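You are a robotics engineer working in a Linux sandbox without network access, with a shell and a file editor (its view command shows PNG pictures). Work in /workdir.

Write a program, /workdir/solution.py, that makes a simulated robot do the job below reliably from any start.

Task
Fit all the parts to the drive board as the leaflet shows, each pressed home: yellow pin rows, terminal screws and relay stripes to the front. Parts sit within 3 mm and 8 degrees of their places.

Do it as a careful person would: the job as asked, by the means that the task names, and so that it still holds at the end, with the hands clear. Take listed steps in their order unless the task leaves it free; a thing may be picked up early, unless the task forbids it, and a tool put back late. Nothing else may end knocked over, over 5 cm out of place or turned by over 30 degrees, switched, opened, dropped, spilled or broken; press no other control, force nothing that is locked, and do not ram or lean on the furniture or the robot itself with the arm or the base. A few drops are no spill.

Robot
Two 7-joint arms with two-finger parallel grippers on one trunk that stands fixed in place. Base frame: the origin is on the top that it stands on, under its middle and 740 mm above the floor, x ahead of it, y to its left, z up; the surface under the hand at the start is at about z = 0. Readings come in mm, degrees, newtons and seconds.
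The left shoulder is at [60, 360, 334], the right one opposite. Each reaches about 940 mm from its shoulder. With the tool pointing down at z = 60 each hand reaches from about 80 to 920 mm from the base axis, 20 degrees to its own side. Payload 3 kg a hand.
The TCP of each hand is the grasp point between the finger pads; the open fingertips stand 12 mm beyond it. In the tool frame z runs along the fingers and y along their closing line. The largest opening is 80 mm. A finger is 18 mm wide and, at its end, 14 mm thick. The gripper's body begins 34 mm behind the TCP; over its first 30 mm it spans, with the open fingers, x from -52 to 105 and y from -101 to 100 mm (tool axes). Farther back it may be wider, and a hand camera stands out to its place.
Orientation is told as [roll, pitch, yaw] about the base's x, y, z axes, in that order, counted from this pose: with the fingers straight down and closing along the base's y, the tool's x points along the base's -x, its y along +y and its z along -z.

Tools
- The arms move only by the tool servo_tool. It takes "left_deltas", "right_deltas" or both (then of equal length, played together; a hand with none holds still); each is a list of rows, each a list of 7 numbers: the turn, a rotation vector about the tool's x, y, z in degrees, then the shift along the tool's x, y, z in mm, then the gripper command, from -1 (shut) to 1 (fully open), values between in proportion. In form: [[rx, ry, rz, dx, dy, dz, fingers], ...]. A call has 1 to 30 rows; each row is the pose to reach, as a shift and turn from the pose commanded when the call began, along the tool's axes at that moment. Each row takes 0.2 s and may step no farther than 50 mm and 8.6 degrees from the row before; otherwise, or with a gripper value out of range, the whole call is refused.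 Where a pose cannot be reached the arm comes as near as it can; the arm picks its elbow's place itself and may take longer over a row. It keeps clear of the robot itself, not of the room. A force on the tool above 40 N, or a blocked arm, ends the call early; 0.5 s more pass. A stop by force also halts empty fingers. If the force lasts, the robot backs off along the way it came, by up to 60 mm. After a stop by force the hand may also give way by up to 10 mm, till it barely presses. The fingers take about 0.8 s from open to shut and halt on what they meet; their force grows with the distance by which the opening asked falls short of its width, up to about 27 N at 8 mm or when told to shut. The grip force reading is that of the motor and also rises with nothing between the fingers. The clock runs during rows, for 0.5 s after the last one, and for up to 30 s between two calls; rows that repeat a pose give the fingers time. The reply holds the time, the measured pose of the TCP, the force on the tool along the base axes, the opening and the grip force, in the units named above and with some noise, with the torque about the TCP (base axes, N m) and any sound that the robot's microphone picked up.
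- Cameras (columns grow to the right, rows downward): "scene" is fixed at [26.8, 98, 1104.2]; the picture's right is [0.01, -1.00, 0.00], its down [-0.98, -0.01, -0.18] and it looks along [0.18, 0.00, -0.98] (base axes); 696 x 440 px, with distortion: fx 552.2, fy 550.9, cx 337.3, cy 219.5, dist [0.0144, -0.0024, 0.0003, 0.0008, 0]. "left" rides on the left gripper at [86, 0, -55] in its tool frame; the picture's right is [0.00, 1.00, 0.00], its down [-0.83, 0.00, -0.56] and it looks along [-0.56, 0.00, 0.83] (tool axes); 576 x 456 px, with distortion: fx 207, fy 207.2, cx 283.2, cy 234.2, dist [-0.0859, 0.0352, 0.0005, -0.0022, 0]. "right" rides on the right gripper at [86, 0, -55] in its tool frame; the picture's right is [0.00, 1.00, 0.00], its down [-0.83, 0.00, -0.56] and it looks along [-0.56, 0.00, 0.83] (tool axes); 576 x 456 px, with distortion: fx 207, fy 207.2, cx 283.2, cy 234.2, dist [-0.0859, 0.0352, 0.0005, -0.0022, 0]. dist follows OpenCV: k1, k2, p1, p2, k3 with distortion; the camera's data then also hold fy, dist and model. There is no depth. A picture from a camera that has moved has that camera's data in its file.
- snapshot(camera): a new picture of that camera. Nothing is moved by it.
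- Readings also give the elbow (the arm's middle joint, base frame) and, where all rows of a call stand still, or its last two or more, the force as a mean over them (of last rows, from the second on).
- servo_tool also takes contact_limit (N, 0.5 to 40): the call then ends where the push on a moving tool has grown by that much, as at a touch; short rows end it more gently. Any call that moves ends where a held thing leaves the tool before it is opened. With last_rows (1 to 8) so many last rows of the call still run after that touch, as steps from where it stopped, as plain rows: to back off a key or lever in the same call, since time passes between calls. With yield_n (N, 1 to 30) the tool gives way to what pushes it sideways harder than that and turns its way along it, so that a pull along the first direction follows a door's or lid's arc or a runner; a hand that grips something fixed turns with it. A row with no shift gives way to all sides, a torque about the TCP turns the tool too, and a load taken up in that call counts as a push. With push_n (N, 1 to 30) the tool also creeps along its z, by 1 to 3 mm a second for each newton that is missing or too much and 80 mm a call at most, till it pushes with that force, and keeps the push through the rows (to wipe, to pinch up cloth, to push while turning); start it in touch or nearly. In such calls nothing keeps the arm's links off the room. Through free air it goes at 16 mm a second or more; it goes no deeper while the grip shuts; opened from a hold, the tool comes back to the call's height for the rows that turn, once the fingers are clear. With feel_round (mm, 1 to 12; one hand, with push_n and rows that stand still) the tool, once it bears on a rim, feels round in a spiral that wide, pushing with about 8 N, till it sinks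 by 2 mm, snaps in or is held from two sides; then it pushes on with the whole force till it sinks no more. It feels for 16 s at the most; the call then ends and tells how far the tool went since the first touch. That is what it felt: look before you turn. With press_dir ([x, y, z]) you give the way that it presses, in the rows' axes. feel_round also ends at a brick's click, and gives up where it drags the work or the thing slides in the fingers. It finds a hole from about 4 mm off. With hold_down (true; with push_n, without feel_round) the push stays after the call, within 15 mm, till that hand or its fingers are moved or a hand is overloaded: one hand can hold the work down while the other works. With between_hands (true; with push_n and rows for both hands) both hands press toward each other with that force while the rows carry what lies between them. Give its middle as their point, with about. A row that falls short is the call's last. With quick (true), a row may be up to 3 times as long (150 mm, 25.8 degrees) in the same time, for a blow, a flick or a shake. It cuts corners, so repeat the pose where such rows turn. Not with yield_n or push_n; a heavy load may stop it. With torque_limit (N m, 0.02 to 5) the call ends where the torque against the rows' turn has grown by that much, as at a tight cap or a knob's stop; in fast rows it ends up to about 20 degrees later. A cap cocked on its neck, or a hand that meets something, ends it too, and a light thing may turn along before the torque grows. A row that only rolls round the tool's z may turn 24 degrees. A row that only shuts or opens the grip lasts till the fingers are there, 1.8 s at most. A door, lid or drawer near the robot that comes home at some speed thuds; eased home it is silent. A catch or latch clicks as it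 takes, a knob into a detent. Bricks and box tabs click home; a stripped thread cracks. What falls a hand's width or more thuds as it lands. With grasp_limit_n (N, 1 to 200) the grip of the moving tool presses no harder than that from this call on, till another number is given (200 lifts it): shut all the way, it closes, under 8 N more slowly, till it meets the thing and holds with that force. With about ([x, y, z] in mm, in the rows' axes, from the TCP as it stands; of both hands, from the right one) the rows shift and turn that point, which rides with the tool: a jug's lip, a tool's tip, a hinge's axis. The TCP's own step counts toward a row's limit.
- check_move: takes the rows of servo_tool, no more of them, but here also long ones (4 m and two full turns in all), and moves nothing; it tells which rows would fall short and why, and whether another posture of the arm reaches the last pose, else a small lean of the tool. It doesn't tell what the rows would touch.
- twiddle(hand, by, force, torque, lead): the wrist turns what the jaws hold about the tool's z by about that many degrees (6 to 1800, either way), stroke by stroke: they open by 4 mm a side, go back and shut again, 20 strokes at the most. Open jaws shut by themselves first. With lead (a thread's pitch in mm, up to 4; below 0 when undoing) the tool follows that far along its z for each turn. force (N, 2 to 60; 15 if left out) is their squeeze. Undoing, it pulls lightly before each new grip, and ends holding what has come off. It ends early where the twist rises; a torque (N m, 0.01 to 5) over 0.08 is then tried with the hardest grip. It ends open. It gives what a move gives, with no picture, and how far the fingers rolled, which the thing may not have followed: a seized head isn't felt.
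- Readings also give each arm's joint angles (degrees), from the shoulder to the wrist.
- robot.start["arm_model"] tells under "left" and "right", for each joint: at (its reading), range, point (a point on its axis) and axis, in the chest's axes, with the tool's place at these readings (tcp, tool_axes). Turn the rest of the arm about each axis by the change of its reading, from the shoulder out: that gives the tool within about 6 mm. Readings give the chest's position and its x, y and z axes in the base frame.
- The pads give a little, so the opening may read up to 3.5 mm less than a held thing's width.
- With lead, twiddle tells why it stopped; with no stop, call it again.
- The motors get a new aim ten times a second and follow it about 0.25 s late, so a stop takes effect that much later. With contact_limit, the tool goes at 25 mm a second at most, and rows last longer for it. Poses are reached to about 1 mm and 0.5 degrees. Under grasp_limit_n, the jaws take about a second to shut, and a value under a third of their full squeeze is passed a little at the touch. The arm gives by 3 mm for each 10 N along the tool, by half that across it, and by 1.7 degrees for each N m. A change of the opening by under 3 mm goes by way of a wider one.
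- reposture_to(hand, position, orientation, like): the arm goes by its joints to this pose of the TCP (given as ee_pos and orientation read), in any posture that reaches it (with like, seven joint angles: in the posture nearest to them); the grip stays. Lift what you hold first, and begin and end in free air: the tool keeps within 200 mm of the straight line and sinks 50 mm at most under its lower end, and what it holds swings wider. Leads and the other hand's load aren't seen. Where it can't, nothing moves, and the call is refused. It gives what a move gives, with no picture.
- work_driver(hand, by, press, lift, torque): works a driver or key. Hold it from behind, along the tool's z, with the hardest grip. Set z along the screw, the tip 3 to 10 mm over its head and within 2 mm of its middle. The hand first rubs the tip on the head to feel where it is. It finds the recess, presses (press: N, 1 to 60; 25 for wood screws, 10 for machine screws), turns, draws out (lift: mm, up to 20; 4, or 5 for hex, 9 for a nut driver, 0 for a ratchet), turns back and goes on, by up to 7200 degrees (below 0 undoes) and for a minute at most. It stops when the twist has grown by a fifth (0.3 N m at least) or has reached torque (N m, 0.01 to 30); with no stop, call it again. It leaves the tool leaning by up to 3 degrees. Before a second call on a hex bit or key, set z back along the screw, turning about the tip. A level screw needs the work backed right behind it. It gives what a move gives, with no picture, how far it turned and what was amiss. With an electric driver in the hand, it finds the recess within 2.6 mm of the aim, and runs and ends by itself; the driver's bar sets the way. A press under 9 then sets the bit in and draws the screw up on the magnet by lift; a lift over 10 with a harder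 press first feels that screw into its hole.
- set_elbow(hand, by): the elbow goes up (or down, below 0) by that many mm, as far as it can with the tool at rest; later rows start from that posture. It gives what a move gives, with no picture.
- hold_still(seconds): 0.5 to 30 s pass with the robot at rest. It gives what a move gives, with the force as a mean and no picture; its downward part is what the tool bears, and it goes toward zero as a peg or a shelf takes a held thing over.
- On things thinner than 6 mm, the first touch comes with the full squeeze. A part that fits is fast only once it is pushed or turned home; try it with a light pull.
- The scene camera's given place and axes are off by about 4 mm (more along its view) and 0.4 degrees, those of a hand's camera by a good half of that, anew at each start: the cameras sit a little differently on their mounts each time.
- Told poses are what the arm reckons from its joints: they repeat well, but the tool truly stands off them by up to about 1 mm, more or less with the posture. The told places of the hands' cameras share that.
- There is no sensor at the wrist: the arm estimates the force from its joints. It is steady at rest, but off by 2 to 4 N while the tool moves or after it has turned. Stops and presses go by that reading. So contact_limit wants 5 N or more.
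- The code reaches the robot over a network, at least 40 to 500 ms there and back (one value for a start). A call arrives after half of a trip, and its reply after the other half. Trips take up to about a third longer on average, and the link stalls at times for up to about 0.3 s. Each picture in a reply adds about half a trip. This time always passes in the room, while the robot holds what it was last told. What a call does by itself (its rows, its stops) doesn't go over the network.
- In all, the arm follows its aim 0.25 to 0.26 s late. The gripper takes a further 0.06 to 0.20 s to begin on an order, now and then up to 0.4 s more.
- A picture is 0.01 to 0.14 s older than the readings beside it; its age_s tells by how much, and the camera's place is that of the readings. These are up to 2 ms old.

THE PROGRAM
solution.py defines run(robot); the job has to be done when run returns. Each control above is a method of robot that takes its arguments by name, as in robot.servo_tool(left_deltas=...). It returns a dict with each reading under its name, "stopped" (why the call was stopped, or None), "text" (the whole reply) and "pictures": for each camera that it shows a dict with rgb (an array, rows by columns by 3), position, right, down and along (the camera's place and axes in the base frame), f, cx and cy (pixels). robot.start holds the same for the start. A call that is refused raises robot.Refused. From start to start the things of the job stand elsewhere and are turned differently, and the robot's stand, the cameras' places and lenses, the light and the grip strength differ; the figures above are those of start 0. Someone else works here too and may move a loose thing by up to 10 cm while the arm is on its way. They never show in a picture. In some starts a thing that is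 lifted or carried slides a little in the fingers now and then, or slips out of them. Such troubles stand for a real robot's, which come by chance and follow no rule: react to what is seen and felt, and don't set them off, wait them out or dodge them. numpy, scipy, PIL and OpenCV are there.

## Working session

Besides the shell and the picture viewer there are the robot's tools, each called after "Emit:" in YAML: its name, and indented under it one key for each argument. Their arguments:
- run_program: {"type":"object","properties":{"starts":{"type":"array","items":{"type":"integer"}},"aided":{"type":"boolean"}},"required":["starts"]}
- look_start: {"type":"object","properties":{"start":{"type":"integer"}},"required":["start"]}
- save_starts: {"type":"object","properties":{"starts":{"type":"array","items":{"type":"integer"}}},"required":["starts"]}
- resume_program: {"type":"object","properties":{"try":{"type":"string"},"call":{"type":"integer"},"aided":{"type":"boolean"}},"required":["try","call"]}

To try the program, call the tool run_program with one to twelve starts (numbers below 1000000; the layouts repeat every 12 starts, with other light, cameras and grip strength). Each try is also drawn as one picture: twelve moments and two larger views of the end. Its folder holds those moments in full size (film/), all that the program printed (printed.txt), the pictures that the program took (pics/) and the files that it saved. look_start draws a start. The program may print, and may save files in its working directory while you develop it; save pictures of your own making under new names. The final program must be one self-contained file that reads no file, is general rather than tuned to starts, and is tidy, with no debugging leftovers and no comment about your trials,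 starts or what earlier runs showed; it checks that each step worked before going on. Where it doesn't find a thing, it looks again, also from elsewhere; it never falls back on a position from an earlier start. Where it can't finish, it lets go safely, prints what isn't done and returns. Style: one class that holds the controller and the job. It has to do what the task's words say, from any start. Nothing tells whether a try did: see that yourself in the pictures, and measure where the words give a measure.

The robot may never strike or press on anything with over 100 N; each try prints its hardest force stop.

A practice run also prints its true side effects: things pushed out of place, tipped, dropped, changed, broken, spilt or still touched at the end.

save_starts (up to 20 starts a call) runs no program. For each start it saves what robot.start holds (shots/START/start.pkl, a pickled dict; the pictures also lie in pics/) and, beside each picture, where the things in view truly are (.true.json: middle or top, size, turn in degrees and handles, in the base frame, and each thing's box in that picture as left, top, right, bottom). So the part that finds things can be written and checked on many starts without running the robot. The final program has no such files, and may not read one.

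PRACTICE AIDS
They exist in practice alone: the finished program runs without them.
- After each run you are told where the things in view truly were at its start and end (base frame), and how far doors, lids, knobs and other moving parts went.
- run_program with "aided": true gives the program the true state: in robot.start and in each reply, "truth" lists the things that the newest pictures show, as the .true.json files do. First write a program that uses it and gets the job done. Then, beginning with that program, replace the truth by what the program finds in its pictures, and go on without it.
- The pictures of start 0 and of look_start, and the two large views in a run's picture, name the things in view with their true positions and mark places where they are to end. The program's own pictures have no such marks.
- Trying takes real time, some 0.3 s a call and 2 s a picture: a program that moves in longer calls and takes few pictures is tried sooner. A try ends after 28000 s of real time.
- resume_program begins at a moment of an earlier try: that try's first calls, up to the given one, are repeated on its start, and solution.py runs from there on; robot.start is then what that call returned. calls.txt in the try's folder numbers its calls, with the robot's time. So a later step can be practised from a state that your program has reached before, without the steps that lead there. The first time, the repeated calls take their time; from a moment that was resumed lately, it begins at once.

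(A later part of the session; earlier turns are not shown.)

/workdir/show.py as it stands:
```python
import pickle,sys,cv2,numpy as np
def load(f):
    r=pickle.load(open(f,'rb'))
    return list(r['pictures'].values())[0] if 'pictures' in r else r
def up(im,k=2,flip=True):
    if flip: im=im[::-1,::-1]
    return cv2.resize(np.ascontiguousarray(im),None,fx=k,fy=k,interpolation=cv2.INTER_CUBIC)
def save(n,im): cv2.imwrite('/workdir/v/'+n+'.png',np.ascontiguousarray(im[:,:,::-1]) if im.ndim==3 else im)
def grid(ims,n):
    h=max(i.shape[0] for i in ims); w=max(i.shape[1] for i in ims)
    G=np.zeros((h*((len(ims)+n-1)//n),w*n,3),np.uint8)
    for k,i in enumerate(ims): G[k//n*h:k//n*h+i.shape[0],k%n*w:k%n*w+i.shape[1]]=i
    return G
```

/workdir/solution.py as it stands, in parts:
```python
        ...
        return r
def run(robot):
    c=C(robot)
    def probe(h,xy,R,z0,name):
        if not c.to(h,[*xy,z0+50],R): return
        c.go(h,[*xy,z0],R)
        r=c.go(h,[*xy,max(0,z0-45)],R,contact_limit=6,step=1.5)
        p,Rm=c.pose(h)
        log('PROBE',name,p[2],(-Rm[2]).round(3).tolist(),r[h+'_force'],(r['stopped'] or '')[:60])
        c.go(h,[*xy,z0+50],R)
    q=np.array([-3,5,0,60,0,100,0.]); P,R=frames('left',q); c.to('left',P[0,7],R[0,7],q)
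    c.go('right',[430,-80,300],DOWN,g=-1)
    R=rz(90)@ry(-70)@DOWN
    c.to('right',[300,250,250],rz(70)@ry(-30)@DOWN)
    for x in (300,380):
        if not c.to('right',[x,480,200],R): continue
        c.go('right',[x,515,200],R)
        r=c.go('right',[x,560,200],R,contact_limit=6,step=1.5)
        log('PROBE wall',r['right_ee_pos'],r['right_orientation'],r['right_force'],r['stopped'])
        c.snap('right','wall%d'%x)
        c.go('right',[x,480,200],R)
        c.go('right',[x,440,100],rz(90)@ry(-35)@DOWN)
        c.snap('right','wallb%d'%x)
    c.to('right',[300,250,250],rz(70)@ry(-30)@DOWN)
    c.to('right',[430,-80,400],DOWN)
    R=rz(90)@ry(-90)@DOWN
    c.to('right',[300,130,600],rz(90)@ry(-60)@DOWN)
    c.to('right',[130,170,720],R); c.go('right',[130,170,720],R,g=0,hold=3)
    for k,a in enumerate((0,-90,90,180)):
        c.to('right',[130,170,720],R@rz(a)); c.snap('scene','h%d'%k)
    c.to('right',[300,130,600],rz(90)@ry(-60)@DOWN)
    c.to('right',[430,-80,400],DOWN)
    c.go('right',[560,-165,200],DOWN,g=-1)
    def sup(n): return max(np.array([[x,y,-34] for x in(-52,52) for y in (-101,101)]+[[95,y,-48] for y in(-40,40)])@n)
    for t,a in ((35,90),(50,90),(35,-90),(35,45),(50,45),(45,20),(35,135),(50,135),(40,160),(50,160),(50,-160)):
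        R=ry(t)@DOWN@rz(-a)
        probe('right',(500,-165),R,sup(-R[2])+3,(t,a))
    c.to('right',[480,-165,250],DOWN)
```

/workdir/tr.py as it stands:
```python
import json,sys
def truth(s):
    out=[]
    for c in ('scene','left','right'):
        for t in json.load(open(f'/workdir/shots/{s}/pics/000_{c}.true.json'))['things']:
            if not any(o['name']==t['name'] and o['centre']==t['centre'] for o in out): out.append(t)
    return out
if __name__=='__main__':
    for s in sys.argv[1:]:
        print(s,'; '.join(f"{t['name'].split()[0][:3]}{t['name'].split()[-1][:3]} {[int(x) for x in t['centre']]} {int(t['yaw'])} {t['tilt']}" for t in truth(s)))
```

View /workdir/v/a.png

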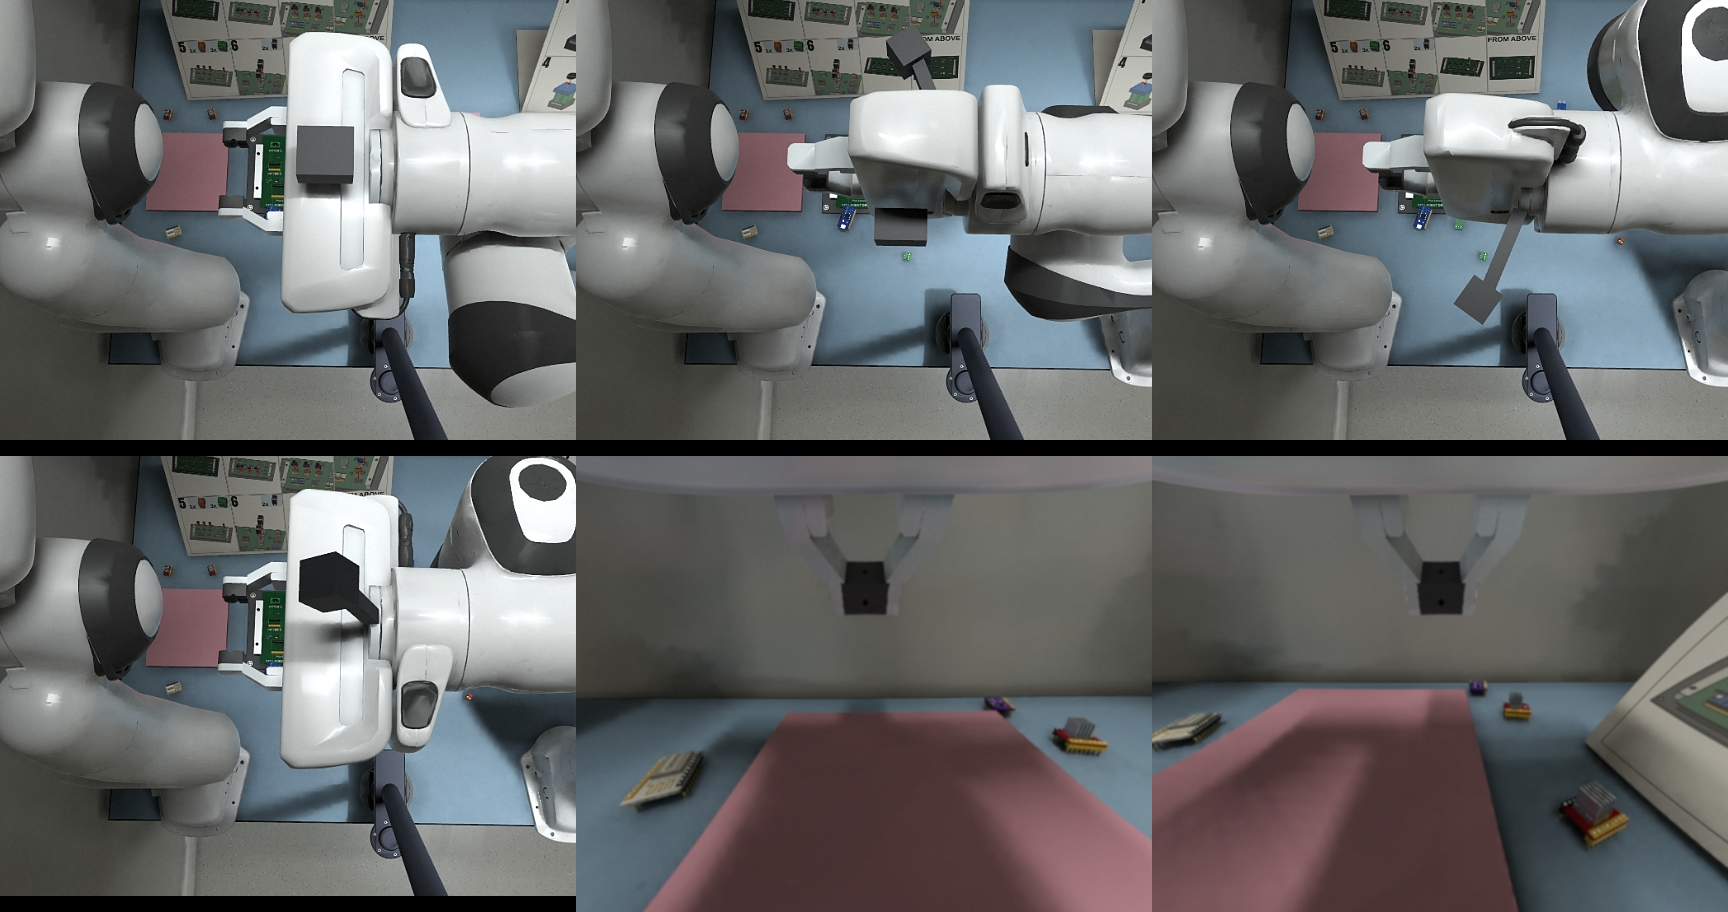

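```bash
cd /workdir; mkdir -p src; cat > src/a_geometry.py <<'E'
"""Fits the modules, fuses, terminal plugs and relays to the drive board.

Lengths are in mm and angles in degrees. A pose is a 4 x 4 matrix. A set of
boxes is a pair of arrays: their poses and their half sizes.
"""
import itertools
from types import SimpleNamespace as Record

import cv2
import numpy as np
from scipy import ndimage
from scipy.optimize import least_squares
from scipy.spatial import ConvexHull
from scipy.spatial.transform import Rotation

# ---------------------------------------------------------------- geometry

X, Y, Z = np.eye(3)
CORNERS = np.array(list(itertools.product((-1., 1.), repeat=3)))


def shift(x, y=None, z=None):
    pose = np.eye(4)
    pose[:3, 3] = x if y is None else (x, y, z)
    return pose


def turn(axis, degrees=1.):
    """A turn about an axis; the axis alone is taken as a rotation vector."""
    pose = np.eye(4)
    pose[:3, :3] = cv2.Rodrigues(np.radians(np.asarray(axis, float) * degrees))[0]
    return pose


def inverse(pose):
    return np.linalg.inv(pose)


def carry(pose, points):
    """Points given in the pose's frame, told in the outer frame."""
    return np.asarray(points, float) @ pose[:3, :3].T + pose[:3, 3]


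def rotation_vector(pose):
    return Rotation.from_matrix(pose[:3, :3]).as_rotvec(degrees=True)


def difference(a, b):
    """The distance and the angle between two poses."""
    cosine = ((a[:3, :3] * b[:3, :3]).sum() - 1) / 2
    return np.linalg.norm(a[:3, 3] - b[:3, 3]), np.degrees(np.arccos(np.clip(cosine, -1, 1)))


def unit(vector):
    return vector / np.maximum(np.linalg.norm(vector, axis=-1, keepdims=True), 1e-9)


def dot(a, b):
    return (a * b).sum(-1)


def boxes_of(spans, pose=np.eye(4)):
    """Boxes from rows of (x0, x1, y0, y1, z0, z1) in the pose's frame."""
    spans = np.array(spans, float).reshape(-1, 3, 2)
    poses = np.tile(pose, (len(spans), 1, 1))
    poses[:, :3, 3] = carry(pose, spans.mean(2))
    return poses, np.abs(spans[:, :, 1] - spans[:, :, 0]) / 2


def joined(*box_sets):
    return tuple(np.concatenate(arrays) for arrays in zip(*box_sets))


def box_gap(poses, halves, fixed, cap):
    """For each of N places of B moving boxes, the least gap to the fixed boxes (cap at most)."""
    fixed_poses, fixed_halves = fixed
    gaps = np.full(len(poses), float(cap))
    near = sphere_gaps(poses[..., :3, 3], np.linalg.norm(halves, axis=-1), fixed) < cap
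    n, b, m = np.nonzero(near)
    if not len(n):
        return gaps
    to_fixed = fixed_poses[m, :3, :3].transpose(0, 2, 1)
    axes = to_fixed @ poses[n, b, :3, :3]
    offset = np.einsum('kij,kj->ki', to_fixed, poses[n, b, :3, 3] - fixed_poses[m, :3, 3])
    mine, other = np.broadcast_to(halves, poses.shape[:2] + (3,))[n, b], fixed_halves[m]
    size = np.abs(axes)
    gap = (np.abs(offset) - other - np.einsum('kij,kj->ki', size, mine)).max(1)
    n, axes, offset, mine, other, size, gap = (
        a[gap < cap] for a in (n, axes, offset, mine, other, size, gap))
    along_mine = np.abs(np.einsum('kij,ki->kj', axes, offset)) - mine - np.einsum('kij,ki->kj', size, other)
    gap = np.maximum(gap, along_mine.max(1, initial=-np.inf))
    u, v = [1, 2, 0], [2, 0, 1]
    for i in range(3):
        across = (np.abs(offset[:, [v[i]]] * axes[:, u[i]] - offset[:, [u[i]]] * axes[:, v[i]])
                  - other[:, [u[i]]] * size[:, v[i]] - other[:, [v[i]]] * size[:, u[i]]
                  - mine[:, u] * size[:, i, v] - mine[:, v] * size[:, i, u])
        length = np.sqrt(np.maximum(1 - axes[:, i] ** 2, 1e-9))
        gap = np.maximum(gap, np.where(length > 1e-2, across / length, -np.inf).max(1, initial=-np.inf))
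    np.minimum.at(gaps, n, gap)
    return gaps


def sphere_gaps(centres, radii, fixed):
    """The gap of every sphere to every fixed box, along a new last axis."""
    poses, halves = fixed
    squares = 0.
    for i in range(3):
        axis = poses[:, :3, i]
        beyond = np.abs(centres @ axis.T - dot(axis, poses[:, :3, 3])) - halves[:, i]
        squares = squares + np.maximum(beyond, 0) ** 2
    return np.sqrt(squares) - np.asarray(radii)[..., None]


# ---------------------------------------------------------------- the robot's shape

HANDS = ('left', 'right')
DOWN = np.diag([-1., 1., -1., 1.])
MIRROR = {'left': np.diag([1., -1., 1., 1.]), 'right': np.eye(4)}
SHOULDER = np.array([60., -360., 334.])  # of the right arm; the left arm is its mirror image
LINKS = ((0, 0, 0), (0, 0, -90), (0, 316, 90), (82.5, 0, 90), (-82.5, 384, -90), (0, 0, 90), (88, 0, 90))
TOOL_LENGTH = 207.
JOINT_SIGN = np.array([1., 1., 1., -1., 1., -1., 1.])
JOINT_ZERO = np.array([0., 0., 0., 0., 0., 180., 0.])
JOINT_LOW = np.array([-164., -99., -164., 6., -164., -33., -209.])
JOINT_HIGH = np.array([164., 99., 164., 174., 164., 179., 119.])
ARM_SPHERES = np.array([  # link, centre, radius
    (0, 0, 0, -300, 74), (0, 0, 0, -240, 64), (0, 0, 0, -180, 59), (0, 0, 0, -130, 59), (0, 0, -30, -75, 58),
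    (0, 0, -75, 0, 62), (0, 0, -25, 0, 59),
    (1, 0, 0, 25, 59), (1, 0, 0, 75, 62), (1, 0, -75, 30, 58), (1, 0, -130, 0, 59), (1, 0, -175, 0, 59),
    (2, 0, 0, -100, 59), (2, 0, 0, -60, 57), (2, 42, 28, -30, 57), (2, 82, 64, 0, 61), (2, 82, 20, 0, 59),
    (3, 0, 0, 20, 59), (3, 0, 0, 64, 61), (3, -42, 30, 28, 57), (3, -82, 60, 0, 57), (3, -82, 100, 0, 59),
    (4, 0, 0, -235, 59), (4, 0, 20, -195, 54), (4, 0, 55, -150, 46), (4, 0, 72, -105, 44), (4, 0, 80, -60, 46),
    (4, 0, 80, 0, 56), (4, 0, 45, 0, 52),
    (5, 0, 0, 0, 52), (5, 45, 10, 0, 52), (5, 88, 40, 0, 53), (5, 88, -12, 0, 52), (6, 0, 0, 62, 48)], float)
SPHERE_LINK = ARM_SPHERES[:, 0].astype(int)
SPHERE_RADIUS = ARM_SPHERES[:, 4]
FINGER_END = 12.
CAMERA = shift(86, 0, -55) @ np.array([[0, -.827, -.562, 0], [1, 0, 0, 0], [0, -.562, .827, 0], [0, 0, 0, 1.]])
HAND_BODY = joined(
    boxes_of([(-18, 18, -97, 97, -50, -34), (-25, 25, -101, 101, -60, -41), (-32, 32, -104, 104, -100, -56),
              (-52, -20, -16, 16, -75, -43), (-27, 27, -104, 104, -138, -100), (-43, 43, -43, 43, -150, -97)]),
    boxes_of([(-12, 12, -12, 12, -25, 0)], CAMERA),
    boxes_of([(-36, 36, -6, 6, -6, 6)], shift(60, 0, -82) @ turn(Y, -26)))
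FIXED_PARTS = joined(  # the arms' feet and the scene camera's stand
    boxes_of([(-95, 45, side - 96, side + 96, 0, 40) for side in (360, -360)]),
    boxes_of([(-80, 60, side - 68, side + 68, 0, 140) for side in (360, -360)]))


def link_poses(joints):
    """The poses of the right arm's seven links and its tool, for N postures."""
    angles = np.radians(np.atleast_2d(joints) * JOINT_SIGN + JOINT_ZERO)
    poses = [shift(SHOULDER)]
    for (a, d, twist), c, s in zip(LINKS, np.cos(angles).T, np.sin(angles).T):
        joint = np.tile(np.eye(4), (len(c), 1, 1))
        joint[:, 0, 0], joint[:, 0, 1], joint[:, 1, 0], joint[:, 1, 1], joint[:, 2, 3] = c, -s, s, c, d
        poses.append(poses[-1] @ (shift(a, 0, 0) @ turn(X, twist)) @ joint)
    poses.append(poses[-1] @ (shift(0, 0, TOOL_LENGTH) @ turn(Z, 180)))
    return np.stack(poses[1:], 1)


def arm_shape(hand, joints):
    """The tool's pose and the centres of the arm's spheres, for N postures."""
    poses, mirror = link_poses(joints), MIRROR[hand]
    links = poses[:, SPHERE_LINK]
    centres = np.einsum('nsij,sj->nsi', links[..., :3, :3], ARM_SPHERES[:, 1:4]) + links[..., :3, 3]
    return mirror @ poses[:, 7] @ mirror, centres * mirror.diagonal()[:3]


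def postures(hand, tool, last_joint=None, margin=1.):
    """All postures that reach the tool's pose, for a range of angles of the last joint."""
    tool = MIRROR[hand] @ tool @ MIRROR[hand]
    if last_joint is None:
        last_joint = np.arange(JOINT_LOW[6] + 2, JOINT_HIGH[6], 3.)
    t7 = np.radians(last_joint)
    x6 = np.sin(t7)[:, None] * tool[:3, 1] - np.cos(t7)[:, None] * tool[:3, 0]
    y6 = -tool[:3, 2]
    reach = SHOULDER - (tool[:3, 3] + TOOL_LENGTH * y6 - LINKS[6][0] * x6)
    upper, lower, crank = LINKS[2][1], LINKS[4][1], LINKS[3][0]
    l1, l2 = np.hypot(upper, crank), np.hypot(lower, crank)
    found = []
    with np.errstate(invalid='ignore'):
        t4 = (np.arctan2(upper, crank) + np.arctan2(lower, crank) - 2 * np.pi
              + np.arccos((l1 * l1 + l2 * l2 - dot(reach, reach)) / (2 * l1 * l2)))
        c4, s4 = np.cos(t4)[:, None], np.sin(t4)[:, None]
        across, along = crank - crank * c4 - upper * s4, crank * s4 - upper * c4 - lower
        a, b = dot(reach, x6), reach @ y6
        for wrist in (1, -1):
            t6 = np.arctan2(a, b) + wrist * np.arccos(along[:, 0] / np.hypot(a, b))
            c6, s6 = np.cos(t6)[:, None], np.sin(t6)[:, None]
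            z5, x5 = s6 * x6 + c6 * y6, c6 * x6 - s6 * y6
            x4 = unit((reach - along * z5) / across)
            t5 = np.arctan2(-dot(x5, np.cross(x4, z5)), dot(x5, x4))
            x3, z3 = c4 * x4 - s4 * z5, s4 * x4 + c4 * z5
            t1, t2 = np.arctan2(z3[:, 1], z3[:, 0]), np.arccos(z3[:, 2])
            z2 = np.stack([-np.sin(t1), np.cos(t1), 0 * t1], 1)
            t3 = np.arctan2(dot(x3, z2), dot(x3, np.cross(z2, z3)))
            found += [np.stack([t1, t2, t3, t4, t5, t6, t7], 1),
                      np.stack([t1 + np.pi, -t2, t3 + np.pi, t4, t5, t6, t7], 1)]
    joints = (np.degrees(np.concatenate(found)) - JOINT_ZERO) * JOINT_SIGN
    joints = (joints[np.isfinite(joints).all(1)] - JOINT_LOW) % 360 + JOINT_LOW
    return joints[joint_room(joints).min(1) >= margin]


def joint_room(joints):
    return np.minimum(joints - JOINT_LOW, JOINT_HIGH - joints)


def finger_boxes(opening):
    """The boxes of both fingers in the tool's frame."""
    sides = [turn(Z, angle) @ shift(0, opening / 2, 0) for angle in (0, 180)]
    return joined(*[boxes_of([(-9, 9, 0, 14, -8, FINGER_END)], side) for side in sides],
                  *[boxes_of([(-9.5, 9.5, -11, 0, -46, -4)], side @ shift(0, 14, FINGER_END) @ turn(X, 19))
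                    for side in sides])


def tool_gap(tools, boxes, fixed, cap=20.):
    """For N poses of the tool, the least gap between boxes that ride on it and fixed ones."""
    return box_gap(tools[:, None] @ boxes[0], boxes[1], fixed, cap)


def own_gap(tools, centres):
    """For N postures, the least gap between the hand or wrist and the same arm's lower links."""
    lower, wrist, forearm = SPHERE_LINK <= 1, SPHERE_LINK >= 4, SPHERE_LINK == 4
    wrist[np.argmax(wrist):][:3] = False
    apart = np.linalg.norm(centres[:, lower, None] - centres[:, None, wrist], axis=-1)
    gap = (apart - SPHERE_RADIUS[lower, None] - SPHERE_RADIUS[wrist]).min((1, 2))
    in_tool = np.einsum('nij,nsi->nsj', tools[:, :3, :3], centres - tools[:, None, :3, 3])
    hand = joined(HAND_BODY, finger_boxes(40.))
    to_hand = sphere_gaps(in_tool[:, lower | forearm], SPHERE_RADIUS[lower | forearm], hand)
    return np.minimum(gap, to_hand.min((1, 2)))
E
cat > reach.py <<'E'
exec(open('src/a_geometry.py').read())
import time
np.set_printoptions(suppress=True,precision=0,linewidth=200)
def test(p,wall):
    room=joined(boxes_of([(-500,1500,-1500,1500,-100,0),(-1000,1500,wall,wall+100,-100,2000)]),FIXED_PARTS)
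    for h in HANDS:
        o='left' if h=='right' else 'right'
        oc=arm_shape(o,[0,-20,0,40,0,100,0])[1][0]
        res=[]
        for tilt in (0,10,20,30,40,50):
            n=0;best=-99;bb=None
            for az in (range(0,360,30) if tilt else [0]):
                for yaw in range(0,360,30):
                    T=shift(p[0],p[1],19)@turn(Z,az)@turn(Y,tilt)@turn(Z,yaw-az)@DOWN
                    if tool_gap(T[None],HAND_BODY,room)[0]<2: continue
                    Q=postures(h,T)
                    if not len(Q): continue
                    Ts,C=arm_shape(h,Q)
                    assert abs(Ts-T).max()<1e-3
                    g=own_gap(Ts,C)
                    mv=SPHERE_LINK>=1
                    g=np.minimum(g,sphere_gaps(C[:,mv],SPHERE_RADIUS[mv],room).min((1,2)))
                    g=np.minimum(g,(np.linalg.norm(C[:,:,None]-oc,axis=-1)-SPHERE_RADIUS[:,None]-SPHERE_RADIUS).min((1,2)))
                    g=np.minimum(g,sphere_gaps(carry(inverse(T),oc),SPHERE_RADIUS,HAND_BODY).min())
                    if g.max()>10: n+=1
                    if g.max()>best: best=g.max();bb=(az,yaw,Q[g.argmax()])
            res.append(f'{tilt}:{n}({best:.0f})')
        print(p,h,' '.join(res),bb)
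for p,w in [((150,448),800),((125,544),800),((127,614),800),((194,424),550),((197,419),750),((205,515),750),((193,300),550),((87,225),750),((42,218),690),((417,501),550),((336,522),550),((246,453),550)]: test(p,w)
E
time python3 reach.py
```

```text
(150, 448) left 0:0(3) 10:8(14) 20:16(25) 30:14(28) 40:8(23) 50:4(28) (30, 30, array([-101.,   31.,   47.,  164.,  -44.,   58.,   27.]))
(150, 448) right 0:0(-99) 10:0(-57) 20:0(-18) 30:0(-9) 40:0(-0) 50:0(-16) (330, 330, array([ 98.,  88., -56.,  49., 116.,  79.,  69.]))
(125, 544) left 0:12(28) 10:134(28) 20:111(28) 30:47(28) 40:23(28) 50:7(28) (60, 60, array([-129.,   38.,   50.,  153.,  -41.,   66.,   27.]))
(125, 544) right 0:0(-99) 10:0(-99) 20:0(-99) 30:0(-99) 40:0(-99) 50:0(-99) None
(127, 614) left 0:12(28) 10:144(28) 20:144(28) 30:66(28) 40:21(28) 50:7(28) (30, 30, array([  39.,  -73., -112.,  142.,  -74.,  108.,   27.]))
(127, 614) right 0:0(-99) 10:0(-99) 20:0(-99) 30:0(-99) 40:0(-99) 50:0(-99) None
(194, 424) left 0:3(25) 10:19(28) 20:17(28) 30:12(28) 40:5(28) 50:2(23) (330, 330, array([-13.,  18.,   7., 166., -40.,  48.,   6.]))
(194, 424) right 0:0(-46) 10:0(-6) 20:10(18) 30:4(18) 40:2(22) 50:1(19) (330, 330, array([-136.,  -86., -127.,   58.,   -5.,   46.,   87.]))
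(197, 419) left 0:4(26) 10:36(28) 20:40(28) 30:24(28) 40:13(28) 50:5(28) (30, 30, array([-86.,  31.,  45., 161., -32.,  55.,  27.]))
(197, 419) right 0:0(-36) 10:0(-1) 20:12(22) 30:4(18) 40:3(23) 50:1(19) (330, 330, array([43., 86., 53., 60., -5., 46., 87.]))
(205, 515) left 0:12(28) 10:144(28) 20:135(28) 30:58(28) 40:26(28) 50:7(28) (30, 30, array([-100.,   38.,   49.,  150.,  -42.,   68.,   24.]))
(205, 515) right 0:0(-99) 10:0(-99) 20:0(-99) 30:0(-99) 40:0(-99) 50:0(-42) (270, 270, array([-113.,  -96., -144.,   32.,  -38.,    9., -186.]))
(193, 300) left 0:3(23) 10:32(28) 20:37(28) 30:23(28) 40:12(28) 50:5(28) (300, 300, array([ 156.,  -33., -131.,  162.,  -53.,   65.,   24.]))
(193, 300) right 0:3(19) 10:29(19) 20:35(22) 30:23(28) 40:12(28) 50:4(27) (0, 0, array([ 89.,  69., -35.,  70.,  76.,  92.,  36.]))
(87, 225) left 0:2(14) 10:16(25) 20:26(28) 30:18(28) 40:11(28) 50:4(28) (330, 330, array([ -3.,  28.,  43., 169., -11.,  40.,  27.]))
(87, 225) right 0:0(-20) 10:6(15) 20:24(28) 30:18(28) 40:11(28) 50:4(28) (300, 300, array([ 93.,  37.,  -9., 122., 127.,  38.,  27.]))
(42, 218) left 0:2(20) 10:20(28) 20:20(28) 30:15(28) 40:10(28) 50:3(28) (240, 240, array([ 41.,  35.,  50., 161., -49.,  64.,  27.]))
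(42, 218) right 0:0(-18) 10:11(17) 20:20(28) 30:15(28) 40:10(28) 50:3(28) (300, 300, array([103.,  37., -14., 124., 134.,  38.,  27.]))
(417, 501) left 0:0(-99) 10:3(26) 20:5(28) 30:5(28) 40:5(28) 50:3(28) (240, 240, array([  53.,   44.,  -53.,  148., -133.,   20.,   27.]))
(417, 501) right 0:0(-99) 10:0(-99) 20:0(-99) 30:0(-99) 40:0(-99) 50:0(-99) None
(336, 522) left 0:0(-99) 10:0(-99) 20:0(-99) 30:1(28) 40:0(-99) 50:1(28) (270, 270, array([ 75.,  86., -69., 151., -94., -29.,  27.]))
(336, 522) right 0:0(-99) 10:0(-99) 20:0(-99) 30:0(-99) 40:0(-99) 50:0(-99) None
(246, 453) left 0:3(28) 10:45(28) 20:36(28) 30:21(28) 40:9(28) 50:2(23) (300, 300, array([-21.,  20.,  17., 164., -68.,  54.,   6.]))
(246, 453) right 0:0(-99) 10:0(-99) 20:22(25) 30:15(27) 40:6(28) 50:1(19) (300, 300, array([-125.,  -76., -147.,   62.,   34.,   21.,   87.]))
real	0m32.832s
user	0m31.512s
sys	0m1.143s
```

```bash
cd /workdir
cat > src/b_camera.py <<'E'


# ---------------------------------------------------------------- cameras

def camera_pose(picture):
    """The pose of a picture's camera as it is told."""
    pose = shift(np.array(picture['position'], float))
    u, _, vt = np.linalg.svd(np.column_stack([picture[axis] for axis in ('right', 'down', 'along')]))
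    pose[:3, :3] = u @ vt
    return pose


def lens_of(picture):
    """The camera's lens, with the ray through each pixel."""
    height, width = picture['rgb'].shape[:2]
    focal = np.array([picture['f'], picture.get('fy', picture['f'])], float)
    middle = np.array([picture['cx'], picture['cy']], float)
    lens = Record(focal=focal, middle=middle, size=np.array([width, height]),
                  bend=np.array(picture.get('dist', np.zeros(5)), float))
    seen = (np.stack(np.meshgrid(np.arange(width), np.arange(height)), -1) - middle) / focal
    flat = seen.copy()
    for _ in range(8):
        flat += seen - bent(lens, flat)
    lens.rays = np.dstack([flat, np.ones((height, width))]).astype(np.float32)
    lens.field = np.abs(flat).max((0, 1))
    return lens


def bent(lens, flat):
    k1, k2, p1, p2, k3 = lens.bend
    x, y = flat[..., 0], flat[..., 1]
    r2 = x * x + y * y
    radial = 1 + r2 * (k1 + r2 * (k2 + r2 * k3))
    return np.stack([x * radial + 2 * p1 * x * y + p2 * (r2 + 2 * x * x),
                     y * radial + p1 * (r2 + 2 * y * y) + 2 * p2 * x * y], -1)


def project(view, points):
    """The pixels of points of the base frame; what is out of view lands beyond the picture's rim."""
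    local = (np.asarray(points, float) - view.pose[:3, 3]) @ view.pose[:3, :3]
    flat = local[..., :2] / np.maximum(local[..., 2:], 1e-3)
    flat = np.clip(flat, -1.5 * view.lens.field, 1.5 * view.lens.field)
    return bent(view.lens, flat) * view.lens.focal + view.lens.middle


def inside(view, pixels, rim=0):
    return ((pixels >= rim) & (pixels <= view.lens.size - 1 - rim)).all(-1)


def sample(image, pixels):
    """The image's values at a 2-D array of pixels; zero beyond its rim."""
    return cv2.remap(image, pixels.astype(np.float32), None, cv2.INTER_LINEAR)
E
cat > dev.py <<'E'
import glob,pickle,time,sys,json,os
for _f in sorted(glob.glob('/workdir/src/*.py')): exec(compile(open(_f).read(),_f,'exec'))
from show import *
np.set_printoptions(suppress=True,precision=2,linewidth=200)
_L={}
def mkview(p):
    k=(p['f'],p['cx'],p['cy'])
    if k not in _L: _L[k]=lens_of(p)
    return Record(rgb=p['rgb'],pose=camera_pose(p),lens=_L[k])
def start(s): return pickle.load(open(f'/workdir/shots/{s}/start.pkl','rb'))
E
python3 - <<'E'
from dev import *
ims=[]
for s in range(12):
    v=mkview(start(s)['pictures']['scene'])
    xs=np.arange(850,-250,-3.6); ys=np.arange(900,-620,-3.6)
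    P=np.stack(list(np.meshgrid(xs,ys,indexing='ij'))+[np.zeros((len(xs),len(ys)))],-1)
    o=sample(v.rgb,project(v,P)).copy()
    for y in range(-600,900,100): o[:6 if y%500 else 14,int((900-y)/3.6)]=(255,255,0)
    for x in range(-200,850,100): o[int((850-x)/3.6),:6 if x%500 else 14]=(255,255,0)
    ims.append(o)
save('a',grid(ims,4))
E
```

```text
(no output)
```

View /workdir/v/a.png

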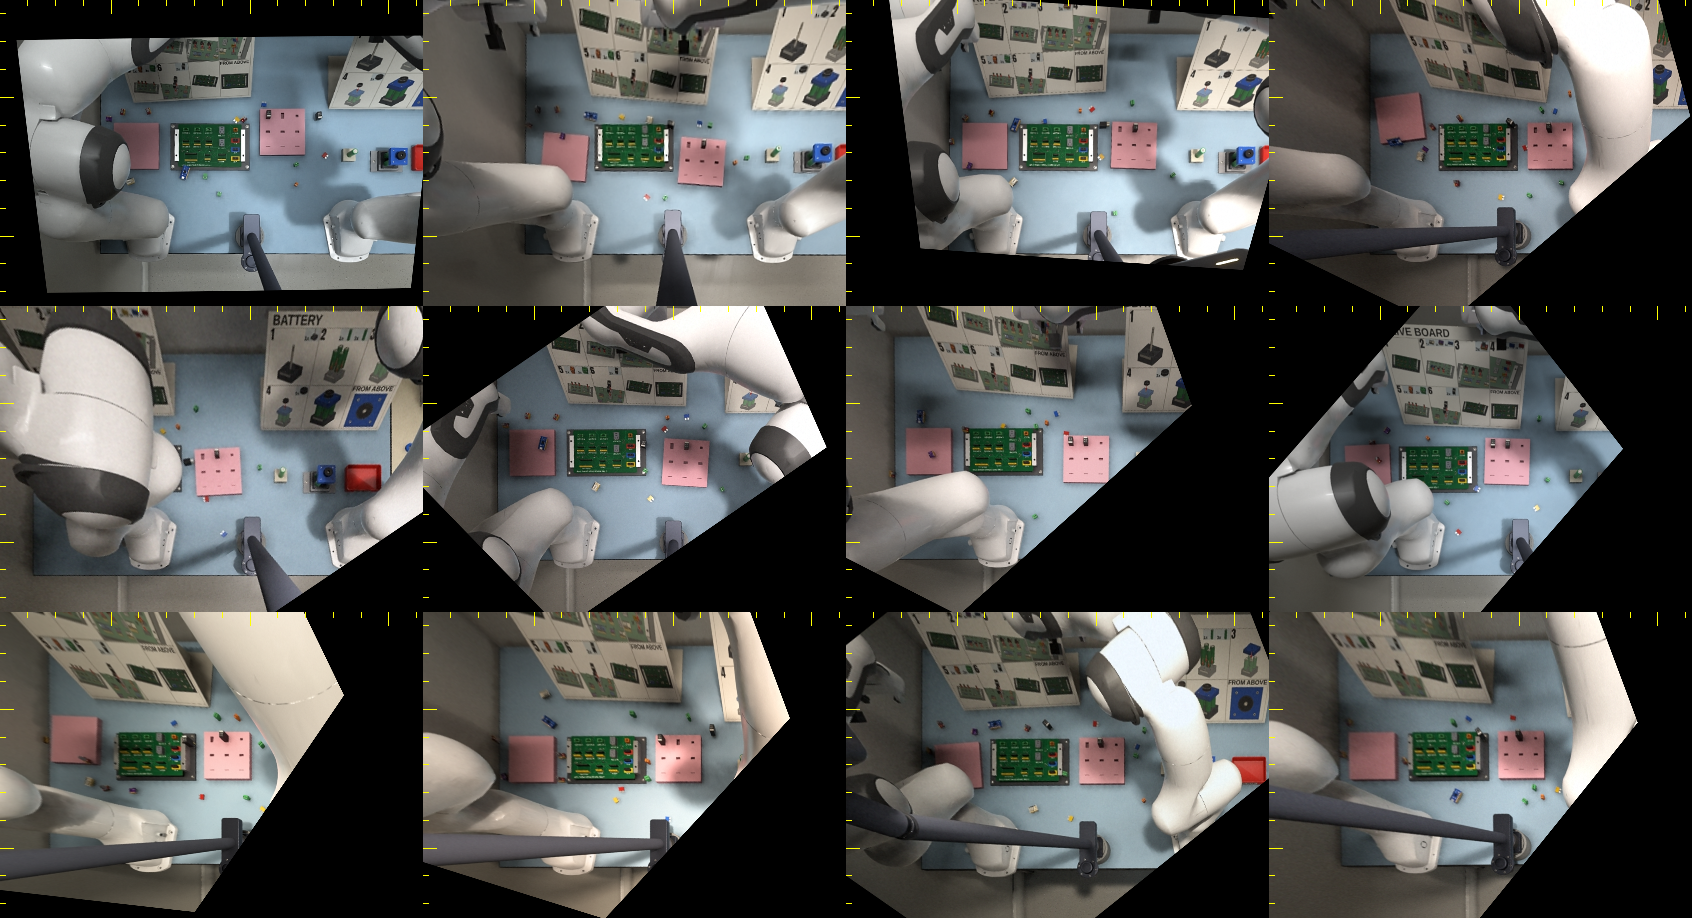

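```bash
cd /workdir
cat > motion0.py <<'E'
PARK = np.array([0., -15., 0., 85., 0., 110., 0.])
JOINT_REACH = np.radians([800., 800., 550., 550., 280., 280., 130.])
class Base:
    def __init__(self, robot):
        self.robot = robot
        self.reading = robot.start
        self.opening = {hand: 80. for hand in HANDS}
        self.load = {hand: boxes_of([]) for hand in HANDS}
        self.random = np.random.default_rng(0)
    def call(self, name, **arguments):
        t=time.time()
        reply = getattr(self.robot, name)(**arguments)
        if 'time' in reply:
            self.reading = L = reply
            h=arguments.get('hand') or ('left' if 'left_deltas' in arguments else 'right')
            log(name,h,L[h+'_ee_pos'],L[h+'_orientation'],L[h+'_joint angles'],'F',L[h+'_force'],'w',L[h+'_grip_width'],L[h+'_grasp_force'],L['stopped'],'t',L['time'],round(time.time()-t,2),{k:v for k,v in L.items() if not k.startswith(('left','right','chest','stop','hardest')) and k not in('text','time','truth','pictures')} or '', ('dq',(self.joints(h)-arguments['like']).round(1)) if 'like' in arguments else '')
        return reply
    def tool(self, hand):
        pose = shift(np.array(self.reading[hand + '_ee_pos']))
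        pose[:3, :3] = Rotation.from_euler('xyz', self.reading[hand + '_orientation'], degrees=True).as_matrix()
        return pose @ DOWN
    def joints(self, hand):
        return np.array(self.reading[hand + '_joint angles'], float)
    def slide(self, hand, *goals, step=25., rest=0, **options):
        back, rows, last = inverse(self.tool(hand)), [], np.zeros(6)
        for goal in goals:
            move = back @ goal
            row = np.r_[rotation_vector(move), move[:3, 3]]
            count = max(1, np.linalg.norm((row - last)[:3]) / 6, np.linalg.norm((row - last)[3:]) / step)
            rows += list(np.linspace(last, row, int(np.ceil(count)) + 1)[1:])
            last = row
        rows = [[*map(float, row), self.opening[hand] / 40 - 1] for row in rows + [last] * rest]
        return self.call('servo_tool', **{hand + '_deltas': rows}, **options)
    def slack(self, hand, joints, room):
        other = HANDS[hand == 'left']
        other_tool, other_centres = (a[0] for a in arm_shape(other, self.joints(other)))
        other_hand = joined(HAND_BODY, finger_boxes(self.opening[other]))
        room = joined(room, (other_tool @ other_hand[0], other_hand[1] + 10))
        tools, centres = arm_shape(hand, joints)
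        riding = joined(HAND_BODY, finger_boxes(self.opening[hand]), self.load[hand])
        moving = SPHERE_LINK >= 1
        arm = sphere_gaps(centres[:, moving], SPHERE_RADIUS[moving], room).min((1, 2))
        squares = dot(centres, centres)[..., None] + dot(other_centres, other_centres) - 2 * centres @ other_centres.T
        arms = (np.sqrt(squares) - SPHERE_RADIUS[:, None] - SPHERE_RADIUS).min((1, 2))
        in_tool = np.einsum('nij,nsi->nsj', tools[:, :3, :3], other_centres - tools[:, None, :3, 3])
        arms = np.minimum(arms, sphere_gaps(in_tool, SPHERE_RADIUS, riding).min((1, 2)))
        return np.min([arm - 12, arms - 20, own_gap(tools, centres) - 8, tool_gap(tools, riding, room) - 8], 0)
    def route(self, hand, goal, room):
        start = self.joints(hand)
        ends = np.array([start, goal])
        tight = np.minimum(self.slack(hand, ends, room), 0) - .5
        def free(a, b):
            way = np.linspace(a, b, int(np.linalg.norm((b - a) * JOINT_REACH) / 8) + 2)
            for part in (way[4::8], way):
                if len(part):
                    away = np.linalg.norm((part[:, None] - ends) * JOINT_REACH, axis=-1)
                    if (self.slack(hand, part, room) < np.minimum(0, (tight + away / 25).min(1))).any():
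                        return False
            return True
        if free(start, goal):
            return [goal]
        trees = [[[start]], [[goal]]]
        for attempt in range(500):
            mine, other = trees[attempt % 2], trees[1 - attempt % 2]
            share = self.random.dirichlet((1, 1, 1))
            aim = share @ [start, goal, PARK] + self.random.normal(size=7) * min(50, 5 + attempt / 3)
            aim = np.clip(aim, JOINT_LOW + 6, JOINT_HIGH - 6)
            branch = min(mine, key=lambda way: np.linalg.norm((way[-1] - aim) * JOINT_REACH))
            for share in (1, .5, .2):
                node = branch[-1] + share * (aim - branch[-1])
                if free(branch[-1], node):
                    break
            else:
                continue
            mine.append(branch + [node])
            twin = min(other, key=lambda way: np.linalg.norm((way[-1] - node) * JOINT_REACH))
            if free(node, twin[-1]):
                way = (mine[-1] + twin[::-1])[::-1 if attempt % 2 else 1]
                short, at = [], 0
                while at < len(way) - 1:
                    at = next(k for k in range(len(way) - 1, at, -1) if k == at + 1 or free(way[at], way[k]))
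                    short.append(way[at])
                return short
        return None
    def travel(self, hand, goal, room):
        way = self.route(hand, goal, room)
        if way is None:
            log('no route'); return False
        last = self.joints(hand)
        for node in way:
            pieces = int(np.abs((node - last) * [1,1,1,1,1,1,.6]).max() // 75) + 1
            for joints in np.linspace(last, node, pieces + 1)[1:]:
                pose = arm_shape(hand, joints)[0][0]
                angles = Rotation.from_matrix((pose @ DOWN)[:3, :3]).as_euler('xyz', degrees=True)
                try:
                    reply = self.call('reposture_to', hand=hand, position=pose[:3, 3].tolist(), orientation=angles.tolist(), like=joints.tolist())
                except self.robot.Refused as e:
                    log('REFUSED',self.joints(hand),joints,own_gap(*arm_shape(hand,joints)),e); return False
                if reply['stopped']:
                    return False
            last = node
        return True
import time,pickle
np.set_printoptions(suppress=True,precision=2,linewidth=200)
LOG=open('log.txt','w')
def log(*a): print(*a,file=LOG,flush=True)
def snap(b,c,name,**kw):
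    r=b.robot.snapshot(camera=c); r['last']={k:v for k,v in b.reading.items() if k not in('pictures',)}; r.update(kw)
    pickle.dump(r,open(name+'.pkl','wb')); return r
def truth_room(things,wall,dx=0):
    B=[FIXED_PARTS,boxes_of([(-500,1500,-1500,1500,-100,0),(-1000,1500,wall,wall+100,-100,2000),(760+dx,900,-1500,1500,-100,2000),(-110,95,-42,42,0,110),(-110,-50,-30,30,0,1500),(235+dx,405+dx,wall-550,wall-266,0,6),(245+dx,395+dx,wall-540,wall-276,0,33),(450+dx,700,wall-1270,wall-835,0,270),(230+dx,340+dx,wall-1300,wall-885,0,120)])]
    for t in things:
        s=np.array(t['size'])/2
        if t['tilt']>20: s[:2]=s.max()*1.3
        B.append(boxes_of([(-s[0],s[0],-s[1],s[1],0,t['foot_top_z'][1])],shift(*t['centre'][:2],0)@turn(Z,t['yaw'])))
    return joined(*B)
def best_posture(b,hand,T,room,need=-4):
    Q=postures(hand,T,margin=4)
    if not len(Q): return None
    s=b.slack(hand,Q,room)
    if s.max()<need: return None
    c=np.linalg.norm(Q-b.joints(hand),axis=1)+.5*np.linalg.norm((Q-PARK)[:,[0,2,4]],axis=1)+(np.maximum(0,15-joint_room(Q))**2).sum(1)+1e4*(s<need)
    return Q[c.argmin()]
E
python3 - <<'E'
import json
from tr import truth
T={}
for s in (0,3,6):
    T[s]=truth(s)
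T[0]+=[dict(name='module pad',centre=[320,402,7],size=[160,164,14],yaw=-90,tilt=0,foot_top_z=[0,14]),dict(name='slotted pad',centre=[372,-118,7],size=[160,164,14],yaw=-90,tilt=0,foot_top_z=[0,15])]
T[3]+=[dict(name='module pad',centre=[415,415,7],size=[180,180,14],yaw=-83,tilt=0,foot_top_z=[0,14]),dict(name='slotted pad',centre=[320,-122,7],size=[160,164,14],yaw=-90,tilt=0,foot_top_z=[0,15])]
open('e3.py','w').write('TR='+repr(T)+'''
def run(robot):
    b=Base(robot)
    L={570:0,520:3,453:6}[min((570,520,453),key=lambda x:abs(x-robot.start['left_ee_pos'][0]))]
    wall=750 if L==6 else 550
    room=truth_room(TR[L],wall)
    for h in HANDS: b.travel(h,PARK,room)
    snap(b,'scene','scene')
    def view(hand,c,az,el,dists,name,**kw):
        d=np.array([np.cos(np.radians(az))*np.cos(np.radians(el)),np.sin(np.radians(az))*np.cos(np.radians(el)),np.sin(np.radians(el))])
        for dist in dists:
            for off in (15,25,33):
                for side in (0,25,-25):
                    T=shift(c+dist*d)@turn(Z,az+180+side)@turn(Y,-(56-el+off))@DOWN@shift(-CAMERA[:3,3])
                    if tool_gap(T[None],joined(HAND_BODY,finger_boxes(80)),room)[0]<7: continue
                    q=best_posture(b,hand,T,room,-1)
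                    if q is not None and b.travel(hand,q,room):
                        snap(b,hand,name,**kw); log('VIEW',name,dist,off,side); return
    bc=np.array([320,wall-408,20.])
    jobs={0:[('right',4),('right',8),('right',9),('right',11),('right',12),('right',0)],3:[('left',1),('left',2),('right',5),('right',14)],6:[('left',1),('left',0)]}[L]
    for hand in HANDS:
        mine=[j for h,j in jobs if h==hand]
        if not mine: continue
        for k,az in enumerate((180,135,90,45,0,225,270)):
            view(hand,bc,az,65,(170,200,250),f'{hand}_cal{k}')
        if L!=0:
            for k,(x,y) in enumerate([(-40,70),(-40,0),(-40,-70),(0,-70),(0,0),(0,70),(45,70),(45,0),(45,-70)]):
                view(hand,bc+[x,y,0],180,75,(80,90,100),f'{hand}_brd{k}')
            for k,(x,y,az) in enumerate([(-40,60,180),(-40,-50,180),(30,-60,270),(-30,-70,270),(30,60,90)]):
                view(hand,bc+[x,y,0],az,35,(70,80,100),f'{hand}_brs{k}')
        for j in mine:
            t=TR[L][j]
            for i,az in enumerate(range(-45,315,45)):
                for el in ((20,70) if i%2 else (45,)):
                    view(hand,np.array(t['centre']),az+(t['yaw']+45)%90-45,el,(48,56,65,78),f'{hand}_p{j}_{i}_{el}',thing=t)
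        b.travel(hand,PARK,room)
''')
E
cat > mk.sh <<'E'
cat src/a_geometry.py src/b_camera.py motion0.py "$1" > solution.py
E
sh mk.sh e3.py
```

```text
(no output)
```

Emit:
run_program:
  starts: [12,3,6]
  aided: true

```text
start 12: the program ran to its end; ended at 312 s after 210 calls; force stops 0; side effects: none; picture: runs/008_start12/film.png
truly, at the start (base frame, mm): blue processor module middle [225.0, 228.0, 20.0], turned -19.0 degrees; purple gyro module middle [417.0, 501.0, 5.0], turned 83.0 degrees; white radio module middle [194.0, 424.0, 6.0], turned -70.0 degrees; red driver module middle [445.0, 360.0, 11.0], turned 20.0 degrees; green terminal plug middle [214.0, 157.0, 6.0], turned 84.0 degrees; red driver module middle [442.0, 452.0, 11.0], turned -9.0 degrees; green terminal plug middle [256.0, -167.0, 10.0], turned -68.0 degrees; red driver module middle [418.0, 19.0, 11.0], turned 131.0 degrees; green terminal plug middle [149.0, 106.0, 10.0], turned 160.0 degrees; orange terminal plug middle [185.0, -167.0, 10.0], turned 58.0 degrees; black relay middle [428.0, -66.0, 23.0], turned -90.0 degrees; black relay middle [426.0, -244.0, 18.0], turned -82.0 degrees; red blade fuse middle [290.0, -275.0, 2.0], turned 140.0 degrees; blue blade fuse middle [475.0, -54.0, 2.0], turned -94.0 degrees; yellow blade fuse middle [417.0, 45.0, 2.0], turned 43.0 degrees; leaflet middle [584.0, 209.0, 133.0], turned -87.0 degrees
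truly, at the end (base frame, mm): blue processor module middle [225.0, 228.0, 20.0], turned -19.0 degrees; purple gyro module middle [417.0, 501.0, 5.0], turned 83.0 degrees; white radio module middle [194.0, 424.0, 6.0], turned -70.0 degrees; red driver module middle [445.0, 360.0, 11.0], turned 20.0 degrees; green terminal plug middle [214.0, 157.0, 6.0], turned 84.0 degrees; red driver module middle [442.0, 452.0, 11.0], turned -9.0 degrees; green terminal plug middle [220.0, -94.0, 10.0], turned -69.0 degrees; red driver module middle [418.0, 19.0, 11.0], turned 131.0 degrees; green terminal plug middle [149.0, 106.0, 10.0], turned 160.0 degrees; orange terminal plug middle [185.0, -167.0, 10.0], turned 58.0 degrees; black relay middle [428.0, -66.0, 23.0], turned -90.0 degrees; black relay middle [426.0, -244.0, 18.0], turned -82.0 degrees; red blade fuse middle [290.0, -275.0, 2.0], turned 140.0 degrees; blue blade fuse middle [475.0, -54.0, 2.0], turned -94.0 degrees; yellow blade fuse middle [417.0, 45.0, 2.0], turned 43.0 degrees

start 3: the program ran to its end; ended at 363 s after 241 calls; force stops 0; side effects: none; picture: runs/008_start3/film.png
truly, at the start (base frame, mm): blue processor module middle [336.0, 431.0, 12.0], turned 99.0 degrees; purple gyro module middle [314.0, 333.0, 5.0], turned 55.0 degrees; white radio module middle [286.0, 344.0, 6.0], turned 164.0 degrees; red driver module middle [392.0, 302.0, 11.0], turned -144.0 degrees; green terminal plug middle [188.0, -162.0, 10.0], turned 76.0 degrees; red driver module middle [189.0, 214.0, 11.0], turned -177.0 degrees; green terminal plug middle [143.0, -47.0, 10.0], turned 70.0 degrees; red driver module middle [423.0, 204.0, 11.0], turned 33.0 degrees; green terminal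 plug middle [449.0, -92.0, 10.0], turned -146.0 degrees; orange terminal plug middle [506.0, -193.0, 10.0], turned 99.0 degrees; black relay middle [392.0, 13.0, 24.0], turned -32.0 degrees; black relay middle [376.0, -122.0, 23.0], turned 90.0 degrees; red blade fuse middle [319.0, -31.0, 2.0], turned -157.0 degrees; blue blade fuse middle [452.0, -135.0, 2.0], turned -20.0 degrees; yellow blade fuse middle [140.0, 57.0, 2.0], turned 169.0 degrees; leaflet middle [605.0, 88.0, 133.0], turned -98.0 degrees
truly, at the end (base frame, mm): blue processor module middle [336.0, 431.0, 12.0], turned 99.0 degrees; purple gyro module middle [314.0, 333.0, 5.0], turned 55.0 degrees; white radio module middle [286.0, 344.0, 6.0], turned 164.0 degrees; red driver module middle [392.0, 302.0, 11.0], turned -144.0 degrees; green terminal plug middle [188.0, -162.0, 10.0], turned 76.0 degrees; red driver module middle [189.0, 214.0, 11.0], turned -177.0 degrees; green terminal plug middle [143.0, -47.0, 10.0], turned 70.0 degrees; red driver module middle [423.0, 204.0, 11.0], turned 33.0 degrees; green terminal plug middle [449.0, -92.0, 10.0], turned -146.0 degrees; black relay middle [392.0, 13.0, 24.0], turned -32.0 degrees; black relay middle [376.0, -122.0, 23.0], turned 90.0 degrees; red blade fuse middle [319.0, -31.0, 2.0], turned -157.0 degrees; blue blade fuse middle [452.0, -135.0, 2.0], turned -20.0 degrees; yellow blade fuse middle [140.0, 57.0, 2.0], turned 169.0 degrees

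start 6: the program ran to its end; ended at 196 s after 135 calls; force stops 0; side effects: none; picture: runs/008_start6/film.png
truly, at the start (base frame, mm): blue processor module middle [443.0, 633.0, 7.0], turned -4.0 degrees; purple gyro module middle [305.0, 584.0, 19.0], turned 21.0 degrees; green terminal plug middle [401.0, 217.0, 16.0], turned -173.0 degrees; red driver module middle [241.0, 737.0, 4.0], turned -180.0 degrees; green terminal plug middle [460.0, 248.0, 10.0], turned -111.0 degrees; red driver module middle [395.0, 469.0, 17.0], turned -99.0 degrees; green terminal plug middle [87.0, 225.0, 10.0], turned 123.0 degrees; orange terminal plug middle [417.0, 182.0, 10.0], turned 74.0 degrees; black relay middle [346.0, 94.0, 23.0], turned -91.0 degrees; black relay middle [346.0, 42.0, 23.0], turned 89.0 degrees; red blade fuse middle [383.0, 115.0, 2.0], turned 81.0 degrees; blue blade fuse middle [456.0, 148.0, 2.0], turned -160.0 degrees; yellow blade fuse middle [411.0, 337.0, 6.0], turned 171.0 degrees; leaflet middle [620.0, 291.0, 133.0], turned -95.0 degrees; slotted pad middle [290.0, 43.0, 8.0], turned -91.0 degrees; module pad middle [320.0, 602.0, 7.0], turned -90.0 degrees
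truly, at the end (base frame, mm): blue processor module middle [443.0, 633.0, 7.0], turned -4.0 degrees; purple gyro module middle [305.0, 584.0, 19.0], turned 21.0 degrees; white radio module middle [208.0, 608.0, 6.0], turned -63.0 degrees; green terminal plug middle [401.0, 217.0, 16.0], turned -173.0 degrees; red driver module middle [241.0, 737.0, 4.0], turned -180.0 degrees; green terminal plug middle [460.0, 248.0, 10.0], turned -111.0 degrees; red driver module middle [395.0, 469.0, 17.0], turned -99.0 degrees; green terminal plug middle [87.0, 225.0, 10.0], turned 123.0 degrees; orange terminal plug middle [417.0, 182.0, 10.0], turned 74.0 degrees; black relay middle [346.0, 94.0, 23.0], turned -91.0 degrees; black relay middle [346.0, 42.0, 23.0], turned 89.0 degrees; red blade fuse middle [383.0, 115.0, 2.0], turned 81.0 degrees; blue blade fuse middle [456.0, 148.0, 2.0], turned -160.0 degrees; yellow blade fuse middle [411.0, 337.0, 6.0], turned 171.0 degrees
```

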